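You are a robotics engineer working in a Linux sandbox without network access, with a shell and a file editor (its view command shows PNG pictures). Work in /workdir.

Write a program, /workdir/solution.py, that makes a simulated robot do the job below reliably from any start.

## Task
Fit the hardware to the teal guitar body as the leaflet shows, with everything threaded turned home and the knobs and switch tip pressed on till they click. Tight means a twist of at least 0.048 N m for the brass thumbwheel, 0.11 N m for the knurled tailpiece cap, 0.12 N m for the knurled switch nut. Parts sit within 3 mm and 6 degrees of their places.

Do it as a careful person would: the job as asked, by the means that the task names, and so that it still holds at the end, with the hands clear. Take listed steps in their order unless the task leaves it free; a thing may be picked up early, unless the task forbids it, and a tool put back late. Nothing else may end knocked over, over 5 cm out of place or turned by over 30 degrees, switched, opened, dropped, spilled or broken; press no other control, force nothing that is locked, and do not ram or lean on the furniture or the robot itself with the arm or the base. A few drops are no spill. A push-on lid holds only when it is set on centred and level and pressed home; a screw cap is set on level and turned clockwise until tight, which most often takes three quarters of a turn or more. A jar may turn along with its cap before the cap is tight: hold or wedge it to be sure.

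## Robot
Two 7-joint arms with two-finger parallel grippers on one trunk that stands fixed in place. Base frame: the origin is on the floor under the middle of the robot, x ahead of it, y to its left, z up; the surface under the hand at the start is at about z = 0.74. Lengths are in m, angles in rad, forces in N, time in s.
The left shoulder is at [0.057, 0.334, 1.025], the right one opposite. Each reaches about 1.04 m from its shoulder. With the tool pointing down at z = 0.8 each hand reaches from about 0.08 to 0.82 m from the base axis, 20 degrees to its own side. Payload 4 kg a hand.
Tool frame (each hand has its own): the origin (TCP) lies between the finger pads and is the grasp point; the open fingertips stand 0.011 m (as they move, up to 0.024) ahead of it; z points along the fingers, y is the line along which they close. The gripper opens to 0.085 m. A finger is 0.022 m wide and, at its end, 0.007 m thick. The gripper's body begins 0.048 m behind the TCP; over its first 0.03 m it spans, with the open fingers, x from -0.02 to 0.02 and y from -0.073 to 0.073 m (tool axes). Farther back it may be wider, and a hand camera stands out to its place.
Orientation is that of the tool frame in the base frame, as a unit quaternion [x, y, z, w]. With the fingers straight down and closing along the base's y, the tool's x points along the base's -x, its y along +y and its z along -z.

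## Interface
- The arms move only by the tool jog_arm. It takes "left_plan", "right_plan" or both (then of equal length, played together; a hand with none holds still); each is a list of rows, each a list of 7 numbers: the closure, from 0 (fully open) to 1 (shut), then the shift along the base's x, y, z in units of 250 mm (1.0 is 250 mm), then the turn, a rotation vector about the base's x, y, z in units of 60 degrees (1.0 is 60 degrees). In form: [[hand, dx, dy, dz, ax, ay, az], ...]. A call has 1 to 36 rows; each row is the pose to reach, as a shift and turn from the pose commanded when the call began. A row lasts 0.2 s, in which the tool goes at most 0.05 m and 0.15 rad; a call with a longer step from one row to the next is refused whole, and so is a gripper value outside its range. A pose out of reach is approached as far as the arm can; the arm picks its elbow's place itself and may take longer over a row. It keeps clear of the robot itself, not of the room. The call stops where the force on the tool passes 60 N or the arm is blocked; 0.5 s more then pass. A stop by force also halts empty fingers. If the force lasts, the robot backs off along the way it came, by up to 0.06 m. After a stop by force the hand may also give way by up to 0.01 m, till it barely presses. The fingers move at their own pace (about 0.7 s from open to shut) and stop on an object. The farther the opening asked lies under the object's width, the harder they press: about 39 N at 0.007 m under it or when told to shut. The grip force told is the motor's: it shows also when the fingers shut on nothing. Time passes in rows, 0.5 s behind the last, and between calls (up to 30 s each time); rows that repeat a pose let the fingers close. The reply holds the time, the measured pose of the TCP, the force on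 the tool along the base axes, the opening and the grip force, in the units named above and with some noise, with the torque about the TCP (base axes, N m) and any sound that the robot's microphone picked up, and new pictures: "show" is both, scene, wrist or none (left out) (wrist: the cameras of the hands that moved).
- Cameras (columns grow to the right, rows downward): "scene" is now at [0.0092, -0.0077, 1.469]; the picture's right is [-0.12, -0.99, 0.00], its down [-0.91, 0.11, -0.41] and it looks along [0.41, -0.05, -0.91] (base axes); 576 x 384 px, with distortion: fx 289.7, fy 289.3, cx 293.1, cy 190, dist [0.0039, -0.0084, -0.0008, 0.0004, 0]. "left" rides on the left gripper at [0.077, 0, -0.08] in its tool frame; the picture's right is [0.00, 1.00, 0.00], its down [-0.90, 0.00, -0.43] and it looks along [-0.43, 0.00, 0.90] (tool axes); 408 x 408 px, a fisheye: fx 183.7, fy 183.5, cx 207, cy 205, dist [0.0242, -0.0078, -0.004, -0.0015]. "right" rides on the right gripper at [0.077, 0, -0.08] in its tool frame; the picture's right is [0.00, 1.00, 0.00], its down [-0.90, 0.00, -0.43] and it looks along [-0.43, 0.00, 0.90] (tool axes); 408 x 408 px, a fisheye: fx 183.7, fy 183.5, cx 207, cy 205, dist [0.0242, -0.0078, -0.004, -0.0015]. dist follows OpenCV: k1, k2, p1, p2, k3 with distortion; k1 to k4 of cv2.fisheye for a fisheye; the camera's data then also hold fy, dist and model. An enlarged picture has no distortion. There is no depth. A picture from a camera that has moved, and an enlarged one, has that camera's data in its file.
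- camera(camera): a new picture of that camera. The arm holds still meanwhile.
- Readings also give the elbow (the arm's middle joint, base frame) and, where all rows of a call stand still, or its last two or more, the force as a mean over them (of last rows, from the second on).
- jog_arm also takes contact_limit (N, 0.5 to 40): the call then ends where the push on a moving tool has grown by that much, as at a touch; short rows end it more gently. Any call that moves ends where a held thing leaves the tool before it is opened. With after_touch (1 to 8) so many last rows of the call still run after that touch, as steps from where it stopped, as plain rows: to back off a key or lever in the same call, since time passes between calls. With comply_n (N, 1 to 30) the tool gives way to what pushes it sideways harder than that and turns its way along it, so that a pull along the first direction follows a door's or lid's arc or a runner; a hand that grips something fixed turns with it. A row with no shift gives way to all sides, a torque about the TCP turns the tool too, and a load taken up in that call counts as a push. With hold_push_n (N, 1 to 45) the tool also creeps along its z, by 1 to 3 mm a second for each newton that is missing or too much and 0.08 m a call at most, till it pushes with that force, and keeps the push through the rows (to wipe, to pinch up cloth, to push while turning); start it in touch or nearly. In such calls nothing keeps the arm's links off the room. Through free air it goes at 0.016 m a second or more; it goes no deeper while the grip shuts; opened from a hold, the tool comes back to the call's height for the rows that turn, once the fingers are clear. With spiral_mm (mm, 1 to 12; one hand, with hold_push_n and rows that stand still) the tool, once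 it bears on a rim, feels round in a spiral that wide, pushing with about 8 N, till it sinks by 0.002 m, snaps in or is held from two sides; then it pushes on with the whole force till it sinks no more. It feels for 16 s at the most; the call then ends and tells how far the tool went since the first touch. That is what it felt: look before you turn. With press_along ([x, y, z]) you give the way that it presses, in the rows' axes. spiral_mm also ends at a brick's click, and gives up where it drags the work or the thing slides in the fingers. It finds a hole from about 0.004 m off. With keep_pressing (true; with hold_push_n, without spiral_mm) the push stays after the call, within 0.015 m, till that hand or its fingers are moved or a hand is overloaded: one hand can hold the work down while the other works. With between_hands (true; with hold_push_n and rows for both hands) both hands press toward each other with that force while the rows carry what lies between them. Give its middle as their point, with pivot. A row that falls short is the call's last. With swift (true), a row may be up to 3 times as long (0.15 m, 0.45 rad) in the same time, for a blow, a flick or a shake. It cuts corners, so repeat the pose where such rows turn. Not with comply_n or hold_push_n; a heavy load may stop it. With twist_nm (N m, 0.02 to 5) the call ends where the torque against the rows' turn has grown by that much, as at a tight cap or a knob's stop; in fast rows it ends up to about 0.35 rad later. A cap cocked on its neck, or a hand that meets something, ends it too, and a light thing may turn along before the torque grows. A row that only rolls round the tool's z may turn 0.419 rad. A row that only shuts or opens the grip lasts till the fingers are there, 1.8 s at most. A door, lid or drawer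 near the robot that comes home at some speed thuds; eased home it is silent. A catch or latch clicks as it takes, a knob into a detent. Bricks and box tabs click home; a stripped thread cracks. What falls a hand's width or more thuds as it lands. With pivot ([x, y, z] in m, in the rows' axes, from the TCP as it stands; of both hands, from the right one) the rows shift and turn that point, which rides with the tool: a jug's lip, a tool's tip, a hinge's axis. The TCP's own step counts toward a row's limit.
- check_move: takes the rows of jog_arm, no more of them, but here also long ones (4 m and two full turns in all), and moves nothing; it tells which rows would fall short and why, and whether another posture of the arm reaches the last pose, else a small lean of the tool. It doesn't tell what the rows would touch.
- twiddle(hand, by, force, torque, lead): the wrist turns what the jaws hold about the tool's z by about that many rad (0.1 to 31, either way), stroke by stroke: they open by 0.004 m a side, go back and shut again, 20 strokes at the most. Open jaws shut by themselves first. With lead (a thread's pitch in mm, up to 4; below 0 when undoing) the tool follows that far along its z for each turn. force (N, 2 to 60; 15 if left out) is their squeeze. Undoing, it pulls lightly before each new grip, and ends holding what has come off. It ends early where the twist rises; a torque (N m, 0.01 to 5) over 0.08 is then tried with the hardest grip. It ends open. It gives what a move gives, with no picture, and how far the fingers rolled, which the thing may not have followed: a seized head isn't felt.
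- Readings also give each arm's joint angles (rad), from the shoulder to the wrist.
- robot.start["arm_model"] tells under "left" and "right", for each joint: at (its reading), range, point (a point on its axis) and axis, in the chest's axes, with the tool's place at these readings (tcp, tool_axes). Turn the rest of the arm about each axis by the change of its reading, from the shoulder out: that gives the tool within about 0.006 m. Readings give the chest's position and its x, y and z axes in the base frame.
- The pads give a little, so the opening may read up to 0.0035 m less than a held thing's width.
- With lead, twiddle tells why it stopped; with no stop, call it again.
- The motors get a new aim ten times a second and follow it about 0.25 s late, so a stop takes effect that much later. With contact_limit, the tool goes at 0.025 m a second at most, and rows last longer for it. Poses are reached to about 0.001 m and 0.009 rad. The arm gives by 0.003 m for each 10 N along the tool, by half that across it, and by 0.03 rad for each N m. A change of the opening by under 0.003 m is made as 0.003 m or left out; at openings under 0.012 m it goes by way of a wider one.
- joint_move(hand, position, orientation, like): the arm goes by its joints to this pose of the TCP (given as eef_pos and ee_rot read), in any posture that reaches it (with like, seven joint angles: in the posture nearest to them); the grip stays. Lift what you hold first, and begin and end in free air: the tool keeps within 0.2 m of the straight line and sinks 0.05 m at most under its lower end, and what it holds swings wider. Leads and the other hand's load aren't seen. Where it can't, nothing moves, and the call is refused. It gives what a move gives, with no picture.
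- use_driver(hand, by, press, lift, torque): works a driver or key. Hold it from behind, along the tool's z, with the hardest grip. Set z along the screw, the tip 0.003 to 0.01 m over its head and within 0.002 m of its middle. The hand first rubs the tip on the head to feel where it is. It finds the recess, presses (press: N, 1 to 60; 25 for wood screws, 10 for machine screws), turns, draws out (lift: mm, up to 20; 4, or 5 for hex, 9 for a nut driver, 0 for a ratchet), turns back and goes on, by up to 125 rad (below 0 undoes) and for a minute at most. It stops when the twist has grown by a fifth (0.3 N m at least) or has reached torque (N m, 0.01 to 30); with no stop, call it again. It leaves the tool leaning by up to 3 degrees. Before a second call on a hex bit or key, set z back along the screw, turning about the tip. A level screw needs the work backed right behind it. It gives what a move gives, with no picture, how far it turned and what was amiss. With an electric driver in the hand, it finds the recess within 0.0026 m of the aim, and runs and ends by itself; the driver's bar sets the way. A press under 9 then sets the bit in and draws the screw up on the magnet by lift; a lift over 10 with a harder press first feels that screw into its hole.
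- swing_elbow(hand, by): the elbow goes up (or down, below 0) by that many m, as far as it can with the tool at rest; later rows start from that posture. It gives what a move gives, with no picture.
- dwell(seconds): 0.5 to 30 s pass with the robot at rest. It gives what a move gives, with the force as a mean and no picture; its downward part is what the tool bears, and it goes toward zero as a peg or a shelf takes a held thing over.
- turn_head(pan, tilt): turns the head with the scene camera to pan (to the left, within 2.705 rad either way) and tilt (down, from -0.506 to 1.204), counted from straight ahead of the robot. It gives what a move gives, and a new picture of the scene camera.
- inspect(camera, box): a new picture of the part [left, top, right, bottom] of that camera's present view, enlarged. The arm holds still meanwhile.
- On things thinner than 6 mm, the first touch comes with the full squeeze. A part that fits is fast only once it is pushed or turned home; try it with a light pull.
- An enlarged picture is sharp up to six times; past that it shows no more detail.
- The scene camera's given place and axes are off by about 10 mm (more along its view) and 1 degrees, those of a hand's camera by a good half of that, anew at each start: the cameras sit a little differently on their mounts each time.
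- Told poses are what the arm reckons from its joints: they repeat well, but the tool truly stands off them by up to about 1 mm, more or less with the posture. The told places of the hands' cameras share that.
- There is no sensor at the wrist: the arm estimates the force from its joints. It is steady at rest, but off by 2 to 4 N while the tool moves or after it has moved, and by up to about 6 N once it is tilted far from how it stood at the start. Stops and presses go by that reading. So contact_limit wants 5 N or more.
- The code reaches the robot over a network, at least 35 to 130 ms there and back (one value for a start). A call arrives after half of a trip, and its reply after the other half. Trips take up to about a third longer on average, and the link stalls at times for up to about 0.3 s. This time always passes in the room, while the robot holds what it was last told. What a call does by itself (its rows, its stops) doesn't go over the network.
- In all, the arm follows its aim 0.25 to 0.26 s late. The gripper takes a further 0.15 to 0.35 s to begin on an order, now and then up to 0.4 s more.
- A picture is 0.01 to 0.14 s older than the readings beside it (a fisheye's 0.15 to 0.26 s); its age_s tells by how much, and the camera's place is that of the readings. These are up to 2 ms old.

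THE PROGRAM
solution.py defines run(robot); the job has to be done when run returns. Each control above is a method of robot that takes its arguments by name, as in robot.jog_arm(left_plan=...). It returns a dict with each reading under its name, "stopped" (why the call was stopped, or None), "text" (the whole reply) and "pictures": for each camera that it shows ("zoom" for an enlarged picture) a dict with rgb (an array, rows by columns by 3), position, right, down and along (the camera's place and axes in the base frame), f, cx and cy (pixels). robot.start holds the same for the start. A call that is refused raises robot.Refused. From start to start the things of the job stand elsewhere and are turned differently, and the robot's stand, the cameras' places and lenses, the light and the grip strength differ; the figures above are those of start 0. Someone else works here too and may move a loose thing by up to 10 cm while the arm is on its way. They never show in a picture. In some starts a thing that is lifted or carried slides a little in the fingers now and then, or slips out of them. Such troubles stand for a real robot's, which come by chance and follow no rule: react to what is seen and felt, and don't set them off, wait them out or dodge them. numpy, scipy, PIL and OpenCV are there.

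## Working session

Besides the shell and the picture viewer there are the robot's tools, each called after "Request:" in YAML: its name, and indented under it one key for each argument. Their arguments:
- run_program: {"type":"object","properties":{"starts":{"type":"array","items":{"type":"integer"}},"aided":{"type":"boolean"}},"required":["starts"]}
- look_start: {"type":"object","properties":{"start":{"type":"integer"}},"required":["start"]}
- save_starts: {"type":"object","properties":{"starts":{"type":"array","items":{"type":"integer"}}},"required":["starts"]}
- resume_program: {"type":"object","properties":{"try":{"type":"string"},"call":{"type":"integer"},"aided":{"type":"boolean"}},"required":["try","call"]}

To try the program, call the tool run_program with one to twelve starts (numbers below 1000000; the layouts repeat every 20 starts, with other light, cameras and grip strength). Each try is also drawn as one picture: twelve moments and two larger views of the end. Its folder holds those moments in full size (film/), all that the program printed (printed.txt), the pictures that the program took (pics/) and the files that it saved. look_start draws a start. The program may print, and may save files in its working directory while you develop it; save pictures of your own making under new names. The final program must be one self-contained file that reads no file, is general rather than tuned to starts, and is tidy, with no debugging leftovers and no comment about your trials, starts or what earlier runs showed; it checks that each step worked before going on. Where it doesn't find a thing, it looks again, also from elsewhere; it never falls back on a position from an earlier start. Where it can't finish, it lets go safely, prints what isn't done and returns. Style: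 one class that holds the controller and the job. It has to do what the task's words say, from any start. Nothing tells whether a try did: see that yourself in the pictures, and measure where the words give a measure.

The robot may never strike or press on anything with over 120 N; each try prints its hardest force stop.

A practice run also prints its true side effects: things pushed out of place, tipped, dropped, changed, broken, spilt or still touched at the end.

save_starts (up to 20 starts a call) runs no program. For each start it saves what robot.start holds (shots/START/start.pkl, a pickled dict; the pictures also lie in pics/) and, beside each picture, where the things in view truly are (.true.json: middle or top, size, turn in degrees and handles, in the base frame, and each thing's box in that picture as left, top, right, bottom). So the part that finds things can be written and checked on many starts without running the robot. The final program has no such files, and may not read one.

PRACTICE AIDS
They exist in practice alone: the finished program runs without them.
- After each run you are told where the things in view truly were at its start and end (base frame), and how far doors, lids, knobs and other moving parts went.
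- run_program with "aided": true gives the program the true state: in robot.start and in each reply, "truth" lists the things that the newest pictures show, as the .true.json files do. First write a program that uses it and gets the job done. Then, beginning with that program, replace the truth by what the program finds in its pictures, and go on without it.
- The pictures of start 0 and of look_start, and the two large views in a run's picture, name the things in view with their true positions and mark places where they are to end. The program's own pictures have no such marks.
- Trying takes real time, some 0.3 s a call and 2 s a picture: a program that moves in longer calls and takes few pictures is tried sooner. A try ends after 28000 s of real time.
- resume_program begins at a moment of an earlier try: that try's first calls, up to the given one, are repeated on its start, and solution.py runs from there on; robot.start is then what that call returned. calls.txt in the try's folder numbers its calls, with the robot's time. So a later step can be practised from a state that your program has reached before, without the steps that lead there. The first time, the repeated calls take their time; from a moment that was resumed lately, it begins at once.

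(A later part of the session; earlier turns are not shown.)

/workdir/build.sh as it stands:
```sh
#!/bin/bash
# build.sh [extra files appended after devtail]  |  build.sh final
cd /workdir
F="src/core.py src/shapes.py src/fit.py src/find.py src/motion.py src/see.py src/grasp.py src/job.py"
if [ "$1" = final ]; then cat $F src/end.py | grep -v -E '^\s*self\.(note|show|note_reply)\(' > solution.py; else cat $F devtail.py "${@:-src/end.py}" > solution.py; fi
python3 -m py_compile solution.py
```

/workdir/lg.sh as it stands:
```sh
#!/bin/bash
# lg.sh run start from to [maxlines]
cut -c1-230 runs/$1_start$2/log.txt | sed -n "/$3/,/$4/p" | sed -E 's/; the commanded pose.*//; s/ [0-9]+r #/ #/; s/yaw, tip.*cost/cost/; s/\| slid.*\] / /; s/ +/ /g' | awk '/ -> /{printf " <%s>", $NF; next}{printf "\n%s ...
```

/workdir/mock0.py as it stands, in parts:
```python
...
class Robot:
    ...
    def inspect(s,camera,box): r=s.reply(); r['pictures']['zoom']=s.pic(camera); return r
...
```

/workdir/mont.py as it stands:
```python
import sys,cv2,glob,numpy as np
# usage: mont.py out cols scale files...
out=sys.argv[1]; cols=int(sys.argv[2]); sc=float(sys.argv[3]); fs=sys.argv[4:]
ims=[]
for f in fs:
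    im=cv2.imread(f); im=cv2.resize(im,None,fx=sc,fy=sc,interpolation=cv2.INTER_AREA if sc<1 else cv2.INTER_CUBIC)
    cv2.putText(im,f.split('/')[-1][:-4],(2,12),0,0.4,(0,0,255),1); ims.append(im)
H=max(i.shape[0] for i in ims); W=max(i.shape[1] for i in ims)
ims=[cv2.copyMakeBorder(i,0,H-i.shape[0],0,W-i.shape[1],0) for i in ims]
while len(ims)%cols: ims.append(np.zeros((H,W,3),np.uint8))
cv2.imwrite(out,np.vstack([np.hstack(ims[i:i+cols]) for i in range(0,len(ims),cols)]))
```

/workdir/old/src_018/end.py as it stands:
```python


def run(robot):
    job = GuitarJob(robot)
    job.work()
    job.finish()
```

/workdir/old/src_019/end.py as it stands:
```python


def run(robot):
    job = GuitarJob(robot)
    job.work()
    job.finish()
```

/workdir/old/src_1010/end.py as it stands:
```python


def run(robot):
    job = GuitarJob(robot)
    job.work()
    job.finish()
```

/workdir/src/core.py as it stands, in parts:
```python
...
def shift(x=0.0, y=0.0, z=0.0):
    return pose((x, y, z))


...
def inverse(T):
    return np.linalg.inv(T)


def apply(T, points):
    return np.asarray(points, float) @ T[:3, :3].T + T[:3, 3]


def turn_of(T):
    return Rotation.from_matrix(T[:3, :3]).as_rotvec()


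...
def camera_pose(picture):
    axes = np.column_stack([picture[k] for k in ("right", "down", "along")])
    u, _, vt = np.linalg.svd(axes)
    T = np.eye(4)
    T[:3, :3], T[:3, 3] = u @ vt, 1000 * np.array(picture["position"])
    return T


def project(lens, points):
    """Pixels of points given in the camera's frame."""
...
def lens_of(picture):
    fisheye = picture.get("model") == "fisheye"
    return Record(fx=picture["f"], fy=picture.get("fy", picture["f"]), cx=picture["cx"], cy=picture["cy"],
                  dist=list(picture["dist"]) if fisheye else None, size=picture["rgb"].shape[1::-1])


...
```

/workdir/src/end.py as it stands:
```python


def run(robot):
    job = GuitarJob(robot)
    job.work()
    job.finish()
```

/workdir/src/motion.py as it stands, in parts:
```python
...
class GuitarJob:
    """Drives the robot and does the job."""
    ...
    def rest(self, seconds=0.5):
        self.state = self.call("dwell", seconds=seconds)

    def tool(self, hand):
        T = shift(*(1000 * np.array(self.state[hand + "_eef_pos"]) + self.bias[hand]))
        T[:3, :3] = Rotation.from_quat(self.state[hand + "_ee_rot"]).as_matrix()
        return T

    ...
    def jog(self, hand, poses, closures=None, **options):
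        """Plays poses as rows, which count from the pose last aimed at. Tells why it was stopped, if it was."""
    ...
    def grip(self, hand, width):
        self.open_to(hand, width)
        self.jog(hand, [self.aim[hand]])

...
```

```bash
cd /workdir; ./lg.sh 022 3 INJECT NOPE 150 | grep -v -E "target|hover|examined.*0\.[89][0-9] colour" | cut -c1-170 | head -64; python3 mont.py /tmp/o.png 1 0.9 runs/022_start0/010_target.jpg
```

```text
[271s #193] INJECT ('body', 66, -50)
[274s #194] SETBACK injected drop 
[290s #206] found switch washer [569.74 39.02 783.96] tilt 0.00 fit 0.92 effort 1 <041_search>
[310s #218] ledge [611.98 36.62 782.7 ] 0.08 2.40 1
[325s #227] dragged [30.43 -3.24 -0. ] [ 0. 0.34 -0.73] [-2.4, 1.3, 5.4]
[338s #237] dragged [11.31 -0.84 0. ] [-0.1 0.81 -0.93] [-1.7, 2.2, 5.9]
[346s #244] ledge seen [612.86 37.68 782.67] 0.07 fit 0.57 washer at [-17.56 -0.12 0.38] <047_ledge>
[352s #247] dragged [15.21 1.13 -0. ] [-0.3 0.59 -1.82] [-2.5, 0.8, 4.7]
[360s #254] ledge seen [612.89 37.4 782.66] 0.07 fit 0.53 washer at [-7.34 -0.04 -0.06] <049_ledge>
[365s #257] dragged [ 5.03 0.34 -0. ] [-0.36 0.94 -1.1 ] [-1.3, 1.5, 1.6]
[373s #264] ledge seen [612.89 37.32 782.67] 0.07 fit 0.52 washer at [-2.94 -0.01 -0.18] <051_ledge>
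[379s #268] SETBACK the fingers met something above the switch washer 
[402s #283] ledge [612.2 36.79 782.49] 0.08 0.48 1
[413s #289] ledge seen [613.17 37.48 782.48] 0.07 fit 0.48 washer at [-3.09 -0.03 -0.05] <056_ledge>
[418s #293] SETBACK the fingers met something above the switch washer 
[441s #308] ledge [612.17 36.84 782.67] 0.08 0.45 1
[449s #314] ledge seen [613.25 37.44 782.63] 0.08 fit 0.49 washer at [-3.25 -0.01 -0.17] <061_ledge>
[454s #318] SETBACK the fingers met something above the switch washer 
[478s #333] ledge [612.16 36.82 783.03] 0.08 0.50 1
[487s #339] ledge seen [613.14 37.26 783. ] 0.07 fit 0.50 washer at [-3.06 -0.03 -0.87] <066_ledge>
[492s #344] gripped 26.40 3.30 short 1.58 [-0.02 -1.74 -2.38 0.23 0.15 -0.14]
[498s #348] in hand [ 0.1 -0.05 -0.28] [ 0.01 -5.03 -0. ] 0.57 0.92 w 26.40 <068_held>
[501s #351] in hand [ 0.03 -0.01 -0.04] [-0. 0.29 -0. ] 0.95 0.95 w 26.40 <069_held>
[501s #351] INJECT ('body', 0, -57)
[504s #352] SETBACK injected drop  <071_search> <072_search> <073_search> <074_search> <075_search>
[590s #454] SETBACK the switch washer wasn't found  <076_search> <077_search> <078_search> <079_search> <080_search>
[675s #555] SETBACK the switch washer wasn't found  <081_search>
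[708s #584] found switch washer [463.99 106.23 803.85] tilt 78.29 fit 0.54 effort 2 <082_search>
[731s #590] examined switch washer [463.86 110.63 804.59] [-0.12 4.4 0.73] tilt 78.04 fit 0.45 colour 0.00 <083_examine>
[731s #590] SETBACK the switch washer isn't where it was expected 
[743s #601] found switch washer [504.67 31.14 797.48] tilt 0.94 fit 0.91 effort 2 <084_search>
[774s #613] ledge [449.06 -39.34 782.6 ] -1.97 4.75 -1
[792s #622] dragged [-50.73 -59.42 -0. ] [-0.58 0.07 -3.44] [-0.6, 1.5, -0.5]
[799s #629] examined switch washer [454.34 -22.24 783.09] [ 0.6 6.04 -14.16] tilt 0.00 fit 0.13 colour 1.00 <088_examine>
[799s #629] SETBACK the switch washer isn't where it was expected 
[812s #640] found switch washer [481.06 -1.92 788.31] tilt 22.89 fit 0.87 effort 1 <089_search>
[837s #657] gripped 29.20 34.60 short 0.08 [ 0.1 0.57 -0.38 -0.14 0.09 -0.17]
[838s #658] SETBACK the switch washer can't go on as it is held 
[841s #660] setting down switch washer lean 4.22 tilt 19.69 fall 0.00 cost 0.16
[847s #662] touched down 0.02 [0.44, 0.777, 0.426, 1.766, -0.391, 0.756, 0.71] 29.20 [-1.7, -0.1, 2.7]
[871s #676] ledge [ 518.14 -159.91 746.28] 1.57 5.26 1
[891s #685] dragged [ 7.92 87.12 -0. ] [ 0.27 -0.59 -1.09] [0.1, -2.0, 5.2]
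[899s #692] examined switch washer [ 514.15 -174.4 740.34] [-3.98 -2.49 -7.66] tilt 0.00 fit 0.19 colour 0.19 <096_examine>
[899s #692] SETBACK the switch washer isn't where it was expected 
[914s #703] found switch washer [ 521.36 -194.32 747.91] tilt 0.00 fit 0.93 effort 1 <097_search>
[944s #720] gripped 0.00 24.90 short 0.21 [ 1.42 0.64 -3.62 0.09 0.13 -0.13]
[944s #720] SETBACK the fingers missed the switch washer 
[961s #732] found switch washer [ 521.91 -195.32 747.98] tilt 0.00 fit 0.94 effort 1 <101_search>
[987s #744] ledge [ 518.14 -159.91 746.28] 1.57 2.06 1
[1008s #753] dragged [-3.36 23.2 -0. ] [-0.04 -0.51 -0.9 ] [-0.2, -1.6, 4.9]
[1022s #763] dragged [-2.13 7.3 -0. ] [ 0.99 -0.32 -0.97] [-0.8, -0.6, 5.3]
[1031s #770] ledge seen [ 519.47 -160.08 745.93] 1.57 fit 0.97 washer at [-14.22 -0.01 0.56] <107_ledge>
[1038s #773] dragged [ 0.03 23.22 0. ] [ 0.32 -0.24 -0.97] [-0.5, -0.2, 3.8]
[1047s #780] examined switch washer [ 519.66 -153.83 744.26] [ 0.17 -2.76 -3.23] tilt 18.01 fit 0.78 colour 0.00 <108_examine>
[1056s #785] gripped 29.20 34.70 short -0.03 [-0.81 0.07 -0.21 0.02 0.12 -0.04]
[1062s #789] in hand [-0.33 -0.11 0.09] [-0.01 -4.41 0. ] 0.92 0.93 w 29.20 <110_held>
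[1062s #789] INJECT ('body', 0, -135)
[1064s #790] SETBACK injected drop 
[1081s #802] found switch washer [504.18 -46.63 768.11] tilt 1.80 fit 0.90 effort 2 <112_search>
[1107s #814] ledge [510.56 -82.47 782.9 ] -1.58 2.55 -1
[1125s #823] dragged [ 6.8 -23.84 0. ] [-0.26 1.11 -1.09] [-1.7, 2.5, 4.8]
[1133s #830] ledge seen [508.57 -86.43 782.9 ] -1.58 fit 0.49 washer at [-21.84 -0.05 -16.55] <117_ledge>
[1140s #833] dragged [ -0.2 -19.54 0. ] [ 0.45 0.92 -0.81] [-0.2, 2.3, 7.4]
```

```bash
cd /workdir; sed -i 's/s\/yaw, tip.\*cost\/cost\/; //' lg.sh; ./lg.sh 022 6 INJECT "switch tip 19" 150 | grep -v -E "target|in hand|over entry" | cut -c1-190 | head -64; ./lg.sh 022 2 "switch tip 19" "=====" 30 | grep -v -E "target|in hand|over entry" | cut -c1-190
```

```text
[72s #53] INJECT ('flip',)
[72s #53] setting down switch nut lean 68.18 tilt 99.84 fall 0.75 yaw, tip -1.05 [-0. -1.19 -0. ] [ 407.28 -335.57 767.39] cost 17.47
[81s #55] touched down 0.43 [1.662, 1.625, 1.098, 2.225, -0.571, 0.396, -1.491] 19.10 [2.8, 0.3, 1.6]
[93s #59] unwound [1.74, 1.628, 1.131, 2.204, -0.55, 0.496, -1.524] [-0.08, 0.271, -0.435, 1.593, 0.12, 1.302, 0.187]
[99s #65] examined switch nut [ 413.72 -347.23 755.25] [-4.13 7.31 -1.48] tilt 90.00 fit 0.88 colour 0.00 <011_examine>
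[107s #71] examined switch nut [ 413.8 -347.52 755.55] [ 0.08 -0.29 0.29] tilt 90.00 fit 0.87 colour 0.00 <012_examine>
[111s #74] hover [-0.49 -0.17 0.55] fit 0.89 yaw, tip -1.08 [0. 0.21 0. ] cost 17.79 (29.4, 19.4) False depth 14.47 <013_hover>
[115s #76] gripped 19.60 37.30 short -0.01 [-0.13 -0.31 -0.56 0.16 0.06 0.1 ]
[116s #77] setting down switch nut lean 36.10 tilt 41.96 fall 0.00 yaw, tip 1.57 [ 0. -0.63 0. ] [ 555.56 -299.57 775.02] cost 11.34
[124s #79] touched down -0.51 [-0.859, 1.281, -1.119, 1.569, 0.559, 0.894, 1.374] 19.60 [-1.3, -1.3, 1.6]
[135s #87] examined switch nut [ 556.68 -294.91 749.47] [ 0.78 -6.26 -0.68] tilt 0.00 fit 0.88 colour 0.00 <014_examine>
[135s #87] FLIPPED True
[135s #87] SETBACK injected flip 
[153s #101] examined switch nut [ 556.81 -294.95 749.29] [ 0.12 -0.04 -0.18] tilt 0.00 fit 0.91 colour 0.00 <016_examine>
[157s #104] hover [-0.39 0.07 0.42] fit 0.96 yaw, tip -0.00 [ 0. 0. -0.] cost 0.58 (29.4, 19.4) True depth 5.00 <017_hover>
[160s #106] gripped 18.50 36.50 short -0.11 [ 0.01 -0.04 -0.18 0.02 -0.02 -0.23]
[167s #110] INJECT ('body', 0, -135)
[169s #111] SETBACK injected drop 
[185s #123] found switch nut [427.37 -93.22 769.93] tilt 0.31 fit 0.78 effort 2 <020_search>
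[205s #135] examined switch nut [427.22 -93.26 769.9 ] [-0.15 -0.05 -0.03] tilt 0.18 fit 0.92 colour 0.00 <022_examine>
[208s #138] hover [-0.03 0.12 0.14] fit 0.98 yaw, tip 0.52 [ 0. -0. -0.] cost 1.58 (29.4, 19.4) True depth 5.00 <023_hover>
[211s #140] gripped 19.10 36.40 short -0.54 [-0.28 0.49 0.44 -0.11 0. 0.09]
[219s #146] lowered 0 foot 2.89 wanted 7.40 [ 0.31 -0.11] [0.3, -0.3, -0.8] 19.10
[224s #148] lowered 1.20 foot 2.59 wanted 7.40 [ 0.31 -0.61] [0.4, -0.6, -0.8] 19.10
[224s #148] SETBACK the switch nut slides over its thread and must be turned over 
[227s #150] setting down switch nut lean 3.20 tilt 176.73 fall 0.15 yaw, tip 1.31 [-0.05 -0.01 -0. ] [ 534.91 -309.76 774.19] cost 11.20
[234s #152] touched down -0.58 [-0.356, 0.836, -0.632, 1.792, 0.754, 0.709, 0.614] 19.10 [0.4, 0.4, 0.5]
[246s #160] examined switch nut [ 536.52 -309.65 749.87] [-0.4 -0.15 -0.28] tilt 180.00 fit 0.82 colour 0.00 <026_examine>
[253s #163] hover [-0.02 0.45 -0.08] fit 0.95 yaw, tip 0.26 [0. 0.21 0. ] cost 34.43 (29.4, 19.4) False depth 5.93 <027_hover>
[256s #165] gripped 19.60 37.40 short -0.19 [-0.49 -0.25 0.4 -0.07 0. -0.19]
[257s #166] setting down switch nut lean 68.18 tilt 99.82 fall 1.37 yaw, tip -1.31 [ 0. -1.19 -0. ] [ 331.92 -334.85 767.33] cost 18.36
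[265s #169] touched down 2.42 [1.641, 1.47, 0.974, 2.187, -0.267, 0.642, -1.937] 19.60 [2.3, 0.5, 11.4]
[281s #173] unwound [1.693, 1.477, 0.988, 2.128, -0.248, 0.761, -1.962] [-0.079, 0.269, -0.429, 1.593, 0.115, 1.304, 0.192]
[290s #179] examined switch nut [ 337.4 -356.23 765.97] [0.22 0.35 9.23] tilt 90.00 fit 0.29 colour 0.00 <028_examine>
[290s #179] SETBACK the switch nut isn't where it was expected 
[303s #190] found switch nut [ 337.54 -363.38 749.53] tilt 180.00 fit 0.87 effort 1 <029_search>
[313s #196] examined switch nut [ 337.39 -363.58 749.63] [-0.15 -0.2 0.1 ] tilt 180.00 fit 0.87 colour 0.00 <030_examine>
[318s #199] hover [-0.43 -0.32 0.16] fit 0.94 yaw, tip 0.52 [ 0. 0.21 -0. ] cost 35.13 (29.4, 19.4) False depth 5.93 <031_hover>
[322s #201] gripped 19.60 36.70 short -0.15 [-0.33 0.02 -0.02 0.02 0.02 -0.05]
[322s #202] setting down switch nut lean 68.18 tilt 99.84 fall 1.07 yaw, tip -1.31 [-0. -1.19 -0. ] [ 331.83 -334.54 767.33] cost 18.37
[331s #205] touched down 3.19 [1.082, 1.134, 0.195, 2.162, -2.304, -0.929, 0.005] 19.60 [2.4, 1.4, 10.1]
[348s #209] unwound [1.114, 1.133, 0.155, 2.108, -2.365, -1.021, 0.04] [-0.084, 0.272, -0.435, 1.592, 0.113, 1.304, 0.194]
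[356s #215] examined switch nut [ 337.18 -359.69 757.08] [-0.87 -2.87 0.35] tilt 90.00 fit 0.30 colour 0.00 <032_examine>
[356s #215] SETBACK the switch nut isn't where it was expected 
[369s #226] found switch nut [ 334.71 -354.66 749.53] tilt 0.00 fit 0.85 effort 1 <033_search>
[384s #238] examined switch nut [ 334.48 -354.87 749.87] [-0.23 -0.21 0.34] tilt 0.00 fit 0.91 colour 0.00 <035_examine>
[388s #241] hover [-0.27 -0.01 0.2 ] fit 0.95 yaw, tip 0.26 [ 0. 0. -0.] cost 6.52 (29.4, 19.4) True depth 5.80 <036_hover>
[391s #243] gripped 18.70 36.80 short -0.01 [ 0.48 -0.12 0.04 -0.21 -0.14 -0.29]
[401s #249] lowered 0 foot 2.64 wanted 7.40 [ 0.24 -0.22] [0.1, -0.6, 0.4] 18.70
[405s #251] lowered 1.20 foot 3.14 wanted 7.40 [0.14 0.28] [0.5, 0.3, -1.7] 18.70
[405s #251] SETBACK the switch nut slides over its thread and must be turned over 
[409s #253] setting down switch nut lean 68.18 tilt 111.60 fall 3.01 yaw, tip 2.09 [ 0.13 -1.18 0. ] [ 547.38 -286.78 769.1 ] cost 17.17
[418s #255] touched down -0.03 [-0.518, 1.7, -1.204, 0.618, 0.342, 1.922, 1.988] 18.70 [-2.0, -0.3, 3.5]
[425s #259] SETBACK the right arm fell 223 mm short 
[436s #264] unwound [-0.525, 1.356, -0.833, 0.614, -0.159, 2.049, 1.962] [-0.106, 0.279, -0.468, 1.587, 0.126, 1.309, 0.185]
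[445s #270] examined switch nut [ 535.37 -269.97 757.72] [-0.3 -0.04 0.99] tilt 90.00 fit 0.34 colour 0.00 <039_examine>
[445s #270] SETBACK the switch nut isn't where it was expected 
[459s #281] found switch nut [ 531.47 -262.74 749.48] tilt 180.00 fit 0.81 effort 1 <040_search>
[470s #287] examined switch nut [ 531.42 -262.78 749.89] [-0.06 -0.04 0.41] tilt 180.00 fit 0.91 colour 0.00 <041_examine>
[477s #290] hover [-0.02 0.32 -0.01] fit 0.13 yaw, tip 0.63 [ 0. 0.21 -0. ] cost 34.35 (29.4, 19.4) False depth 5.93 <042_hover>
[477s #290] SETBACK the switch nut has moved 
[493s #302] found switch nut [ 539.72 -291.73 749.92] tilt 180.00 fit 0.83 effort 1 <043_search>
[504s #308] examined switch nut [ 539.55 -291.85 750.31] [-0.17 -0.12 0.39] tilt 180.00 fit 0.89 colour 0.00 <044_examine>

[12s #4] ===== switch tip 19 []
[20s #10] examined switch tip [ 371.03 -473.83 743.32] [ 1.58 0.23 -1.74] tilt 90.00 fit 0.91 colour 0.00 <000_examine>
[25s #13] hover [ 0.16 -0.4 0.59] fit 0.98 yaw, tip -1.57 [ 0. 0. -0.] cost 32.97 (20, 10) False depth 8.83 <001_hover>
[28s #15] gripped 9.20 38.80 short -0.73 [-0.36 0.1 0.75 0. 0.09 0.16]
[29s #16] setting down switch tip lean 0.00 tilt 90.09 fall 0.40 yaw, tip 0.26 [-0. 0. -0.] [ 539.46 -356.91 773.38] cost 0.39
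[34s #18] touched down -0.43 [-0.33, 0.812, -0.433, 1.716, 0.48, 0.721, -0.089] 9.20 [1.0, 0.9, 0.3]
[44s #26] examined switch tip [ 532.56 -358.7 751.3 ] [-0.17 -0.01 -0.64] tilt 90.00 fit 0.88 colour 0.00 <002_examine>
[48s #29] hover [ 0.01 -0.23 0.3 ] fit 0.82 yaw, tip 0.26 [-0. 0.21 0. ] cost 25.45 (20, 10) False depth 8.67 <003_hover>
[50s #31] gripped 9.20 38.50 short 0.20 [-0.28 0.07 -0.32 0.31 -0.07 -0.47]
[51s #32] setting down switch tip lean 68.18 tilt 9.75 fall 1.84 yaw, tip -1.05 [-0. -1.19 -0. ] [ 504.24 -401.01 767.4 ] cost 6.10
[60s #35] touched down 1.90 [1.281, 1.555, 1.117, 2.15, -0.733, 0.131, -1.14] 9.20 [-1.0, 2.7, 9.8]
[73s #39] unwound [1.381, 1.607, 1.166, 2.145, -0.735, 0.239, -1.182] [-0.178, 0.26, -0.461, 1.609, 0.115, 1.299, 0.19]
[86s #51] examined switch tip [ 508.95 -409.08 755.85] [-6.5 9.53 0.15] tilt 0.00 fit 0.83 colour 0.00 <005_examine>
[90s #54] hover [ 0.05 -0.01 -0.01] fit 0.82 yaw, tip 0.26 [-0. 0. -0.] cost 0.04 (20, 10) True depth 13.20 <006_hover>
[93s #56] gripped 10.00 39.00 short 0.20 [ 0.28 -0.23 -0.19 -0.14 0.04 0.25]
[102s #62] lowered 0 foot 20.74 wanted 21.50 [0.4 0.01] [0.8, -0.6, 4.1] 10.00
[104s #63] jog_arm ['heard: snap']
[104s #63] pushed 13.04 [-2.0, -3.6, 17.9] 1
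[110s #69] checked [ 0.15 0.23 -0.01] 0.09 fit 0.93 colour 0.00 <009_check>
[110s #69] ===== tailpiece 8 []
```

```bash
cd /workdir; sed -n 30,42p runs/022_start2/calls.txt | cut -c1-200; cat > exp12.py <<'E'
def run(robot):
    j=GuitarJob.__new__(GuitarJob); j.robot,j.state=robot,robot.start; h='right'; j.bias={h:np.zeros(3)}; j.clicks=0
    j.aim={h:j.tool(h)}; j.closure={h:1.0}; j.held={h:None}
    def say(tag):
        j.rest(0.5); print(tag,j.tool(h)[:3,3].round(1),(j.tool(h)[:3,3]-j.aim[h][:3,3]).round(1),np.degrees(turn_of(j.tool(h)@inverse(j.aim[h]))).round(1),j.state[h+'_ft_force'],j.state[h+'_torque'],j.state[h+'_joint angles'])
    say('start')
    r=robot.turn_head(pan=-0.75,tilt=0.9); p=r['pictures']['scene']; u=project(lens_of(p),apply(inverse(camera_pose(p)),j.tool(h)[:3,3]))
    box=[int(v) for v in (u[0]-60,u[1]-50,u[0]+60,u[1]+50)]
    def snap(n): cv2.imwrite(f's{n}.jpg',robot.inspect(camera='scene',box=box)['pictures']['zoom']['rgb'][:,:,::-1])
    snap(0); j.grip(h,18); say('open'); snap(1)
    for i in range(5):
        j.jog(h,[j.aim[h]@shift(z=-5)]); say('back')
    snap(2)
    for i in range(3):
        j.jog(h,[shift(z=25)@j.aim[h]]); say('up')
    snap(3)
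E
./build.sh exp12.py
```

```text
30 48.9 s jog_arm
31 50.2 s jog_arm
32 51.2 s jog_arm
33 56.3 s jog_arm
34 58.6 s jog_arm
35 59.7 s jog_arm
36 61.7 s jog_arm
37 63.1 s jog_arm
38 65.8 s jog_arm
39 73.4 s joint_move
40 76.2 s jog_arm
41 77.3 s dwell
42 77.3 s inspect
```

Request:
resume_program:
  try: "022_start2"
  call: 35

```text
start 2: the program crashed; ended at 61 s after 2 calls; force stops 0; side effects: gb pad neck is still touched; gb tip is still touched; picture: runs/023_start2/film.png
truly, at the start (base frame, m): teal guitar body middle [0.515, -0.015, 0.774], turned -90.0 degrees; grey foam pad middle [0.456, -0.309, 0.754], turned 2.0 degrees; silver neck pickup middle [0.541, -0.271, 0.762], turned 87.0 degrees; cream pickup ring middle [0.659, -0.312, 0.752], turned 170.0 degrees; grey foam pad middle [0.427, -0.407, 0.754], turned 166.0 degrees; black bridge pickup middle [0.58, -0.502, 0.754], turned 13.0 degrees; cream pickup ring middle [0.682, -0.459, 0.75], turned -87.0 degrees; saddle bridge middle [0.551, 0.359, 0.754], turned -3.0 degrees; tailpiece bar middle [0.637, 0.409, 0.755], turned -30.0 degrees; round jack plate middle [0.617, 0.254, 0.761], turned 65.0 degrees; cream switch washer middle [0.386, -0.294, 0.756], turned -178.0 degrees; brass thumbwheel middle [0.479, 0.408, 0.757], turned 177.0 degrees; knurled tailpiece cap middle [0.499, 0.306, 0.755], turned 132.0 degrees; brass thumbwheel middle [0.476, 0.358, 0.757], turned 177.0 degrees; knurled tailpiece cap middle [0.494, 0.225, 0.748], turned 176.0 degrees; black volume knob middle [0.428, 0.428, 0.756], turned -43.0 degrees
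truly, at the end (base frame, m): teal guitar body middle [0.515, -0.015, 0.774], turned -90.0 degrees; grey foam pad middle [0.456, -0.309, 0.753], turned 2.0 degrees; silver neck pickup middle [0.541, -0.271, 0.762], turned 87.0 degrees; cream pickup ring middle [0.659, -0.312, 0.752], turned 170.0 degrees; grey foam pad middle [0.427, -0.406, 0.754], turned 166.0 degrees; black bridge pickup middle [0.58, -0.502, 0.754], turned 13.0 degrees; cream pickup ring middle [0.682, -0.459, 0.75], turned -87.0 degrees; saddle bridge middle [0.551, 0.359, 0.754], turned -3.0 degrees; tailpiece bar middle [0.637, 0.409, 0.755], turned -30.0 degrees; round jack plate middle [0.617, 0.254, 0.761], turned 65.0 degrees; cream switch washer middle [0.386, -0.294, 0.756], turned -178.0 degrees; brass thumbwheel middle [0.479, 0.408, 0.757], turned 177.0 degrees; knurled tailpiece cap middle [0.499, 0.306, 0.755], turned 132.0 degrees; brass thumbwheel middle [0.476, 0.358, 0.757], turned 177.0 degrees; knurled tailpiece cap middle [0.494, 0.225, 0.748], turned 176.0 degrees; black volume knob middle [0.428, 0.428, 0.756], turned -43.0 degrees
start [ 505.4 -400.4  769.3] [0. 0. 0.] [ 0. -0.  0.] [-1.0, 2.6, 9.7] [0.56, 0.32, -0.06] [1.281, 1.555, 1.117, 2.15, -0.733, 0.131, -1.14]
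Traceback (most recent call last):
  File "solution.py", line 2067, in run
    r=robot.turn_head(pan=-0.75,tilt=0.9); p=r['pictures']['scene']; u=project(lens_of(p),apply(inverse(camera_pose(p)),j.tool(h)[:3,3]))
Refused: no such method
```

```bash
cd /workdir && ls && wc -l src/*.py && cat build.sh ed.py lg.sh
```

```text
__pycache__
build.sh
dev.py
devbase.py
devtail.py
ed.py
exp1.py
exp10.py
exp11.py
exp12.py
exp2.py
exp3.py
exp4.py
exp5.py
exp6.py
exp7.py
exp8.py
exp9.py
found
lg.sh
lib0.py
m_body.py
m_body2.py
m_body3.py
m_fing.py
m_outline.py
m_parts.py
m_posts.py
m_shapes2.py
mock0.py
mont.py
offl.py
old
par0.pkl
par1.pkl
par2.pkl
par3.pkl
pics
runs
seed.py
shots
solution.py
src
start0
stats.py
strips.py
t_col.py
t_crop.py
t_find.py
t_leaf.py
t_ortho.py
t_pol.py
truth.pkl
   238 src/core.py
     6 src/end.py
   289 src/find.py
   150 src/fit.py
   267 src/grasp.py
   319 src/job.py
   351 src/motion.py
   237 src/see.py
   170 src/shapes.py
  2027 total
#!/bin/bash
# build.sh [extra files appended after devtail]  |  build.sh final
cd /workdir
F="src/core.py src/shapes.py src/fit.py src/find.py src/motion.py src/see.py src/grasp.py src/job.py"
if [ "$1" = final ]; then cat $F src/end.py | grep -v -E '^\s*self\.(note|show|note_reply)\(' > solution.py; else cat $F devtail.py "${@:-src/end.py}" > solution.py; fi
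python3 -m py_compile solution.py
def sub(f, a, b, n=1):
    s=open(f).read()
    assert s.count(a)>=1, (f,a)
    if n==1: assert s.count(a)==1, (f,a,s.count(a))
    open(f,'w').write(s.replace(a,b))
C='/workdir/src/core.py'; M='/workdir/src/motion.py'; S='/workdir/src/see.py'; G='/workdir/src/grasp.py'; J='/workdir/src/job.py'; F='/workdir/src/find.py'; H='/workdir/src/shapes.py'; FIT='/workdir/src/fit.py'
#!/bin/bash
# lg.sh run start from to [maxlines]
cut -c1-230 runs/$1_start$2/log.txt | sed -n "/$3/,/$4/p" | sed -E 's/; the commanded pose.*//; s/ [0-9]+r #/ #/; s/\| slid.*\] / /; s/ +/ /g' | awk '/ -> /{printf " <%s>", $NF; next}{printf "\n%s", $0}' | head -${5:-60}; echo
```

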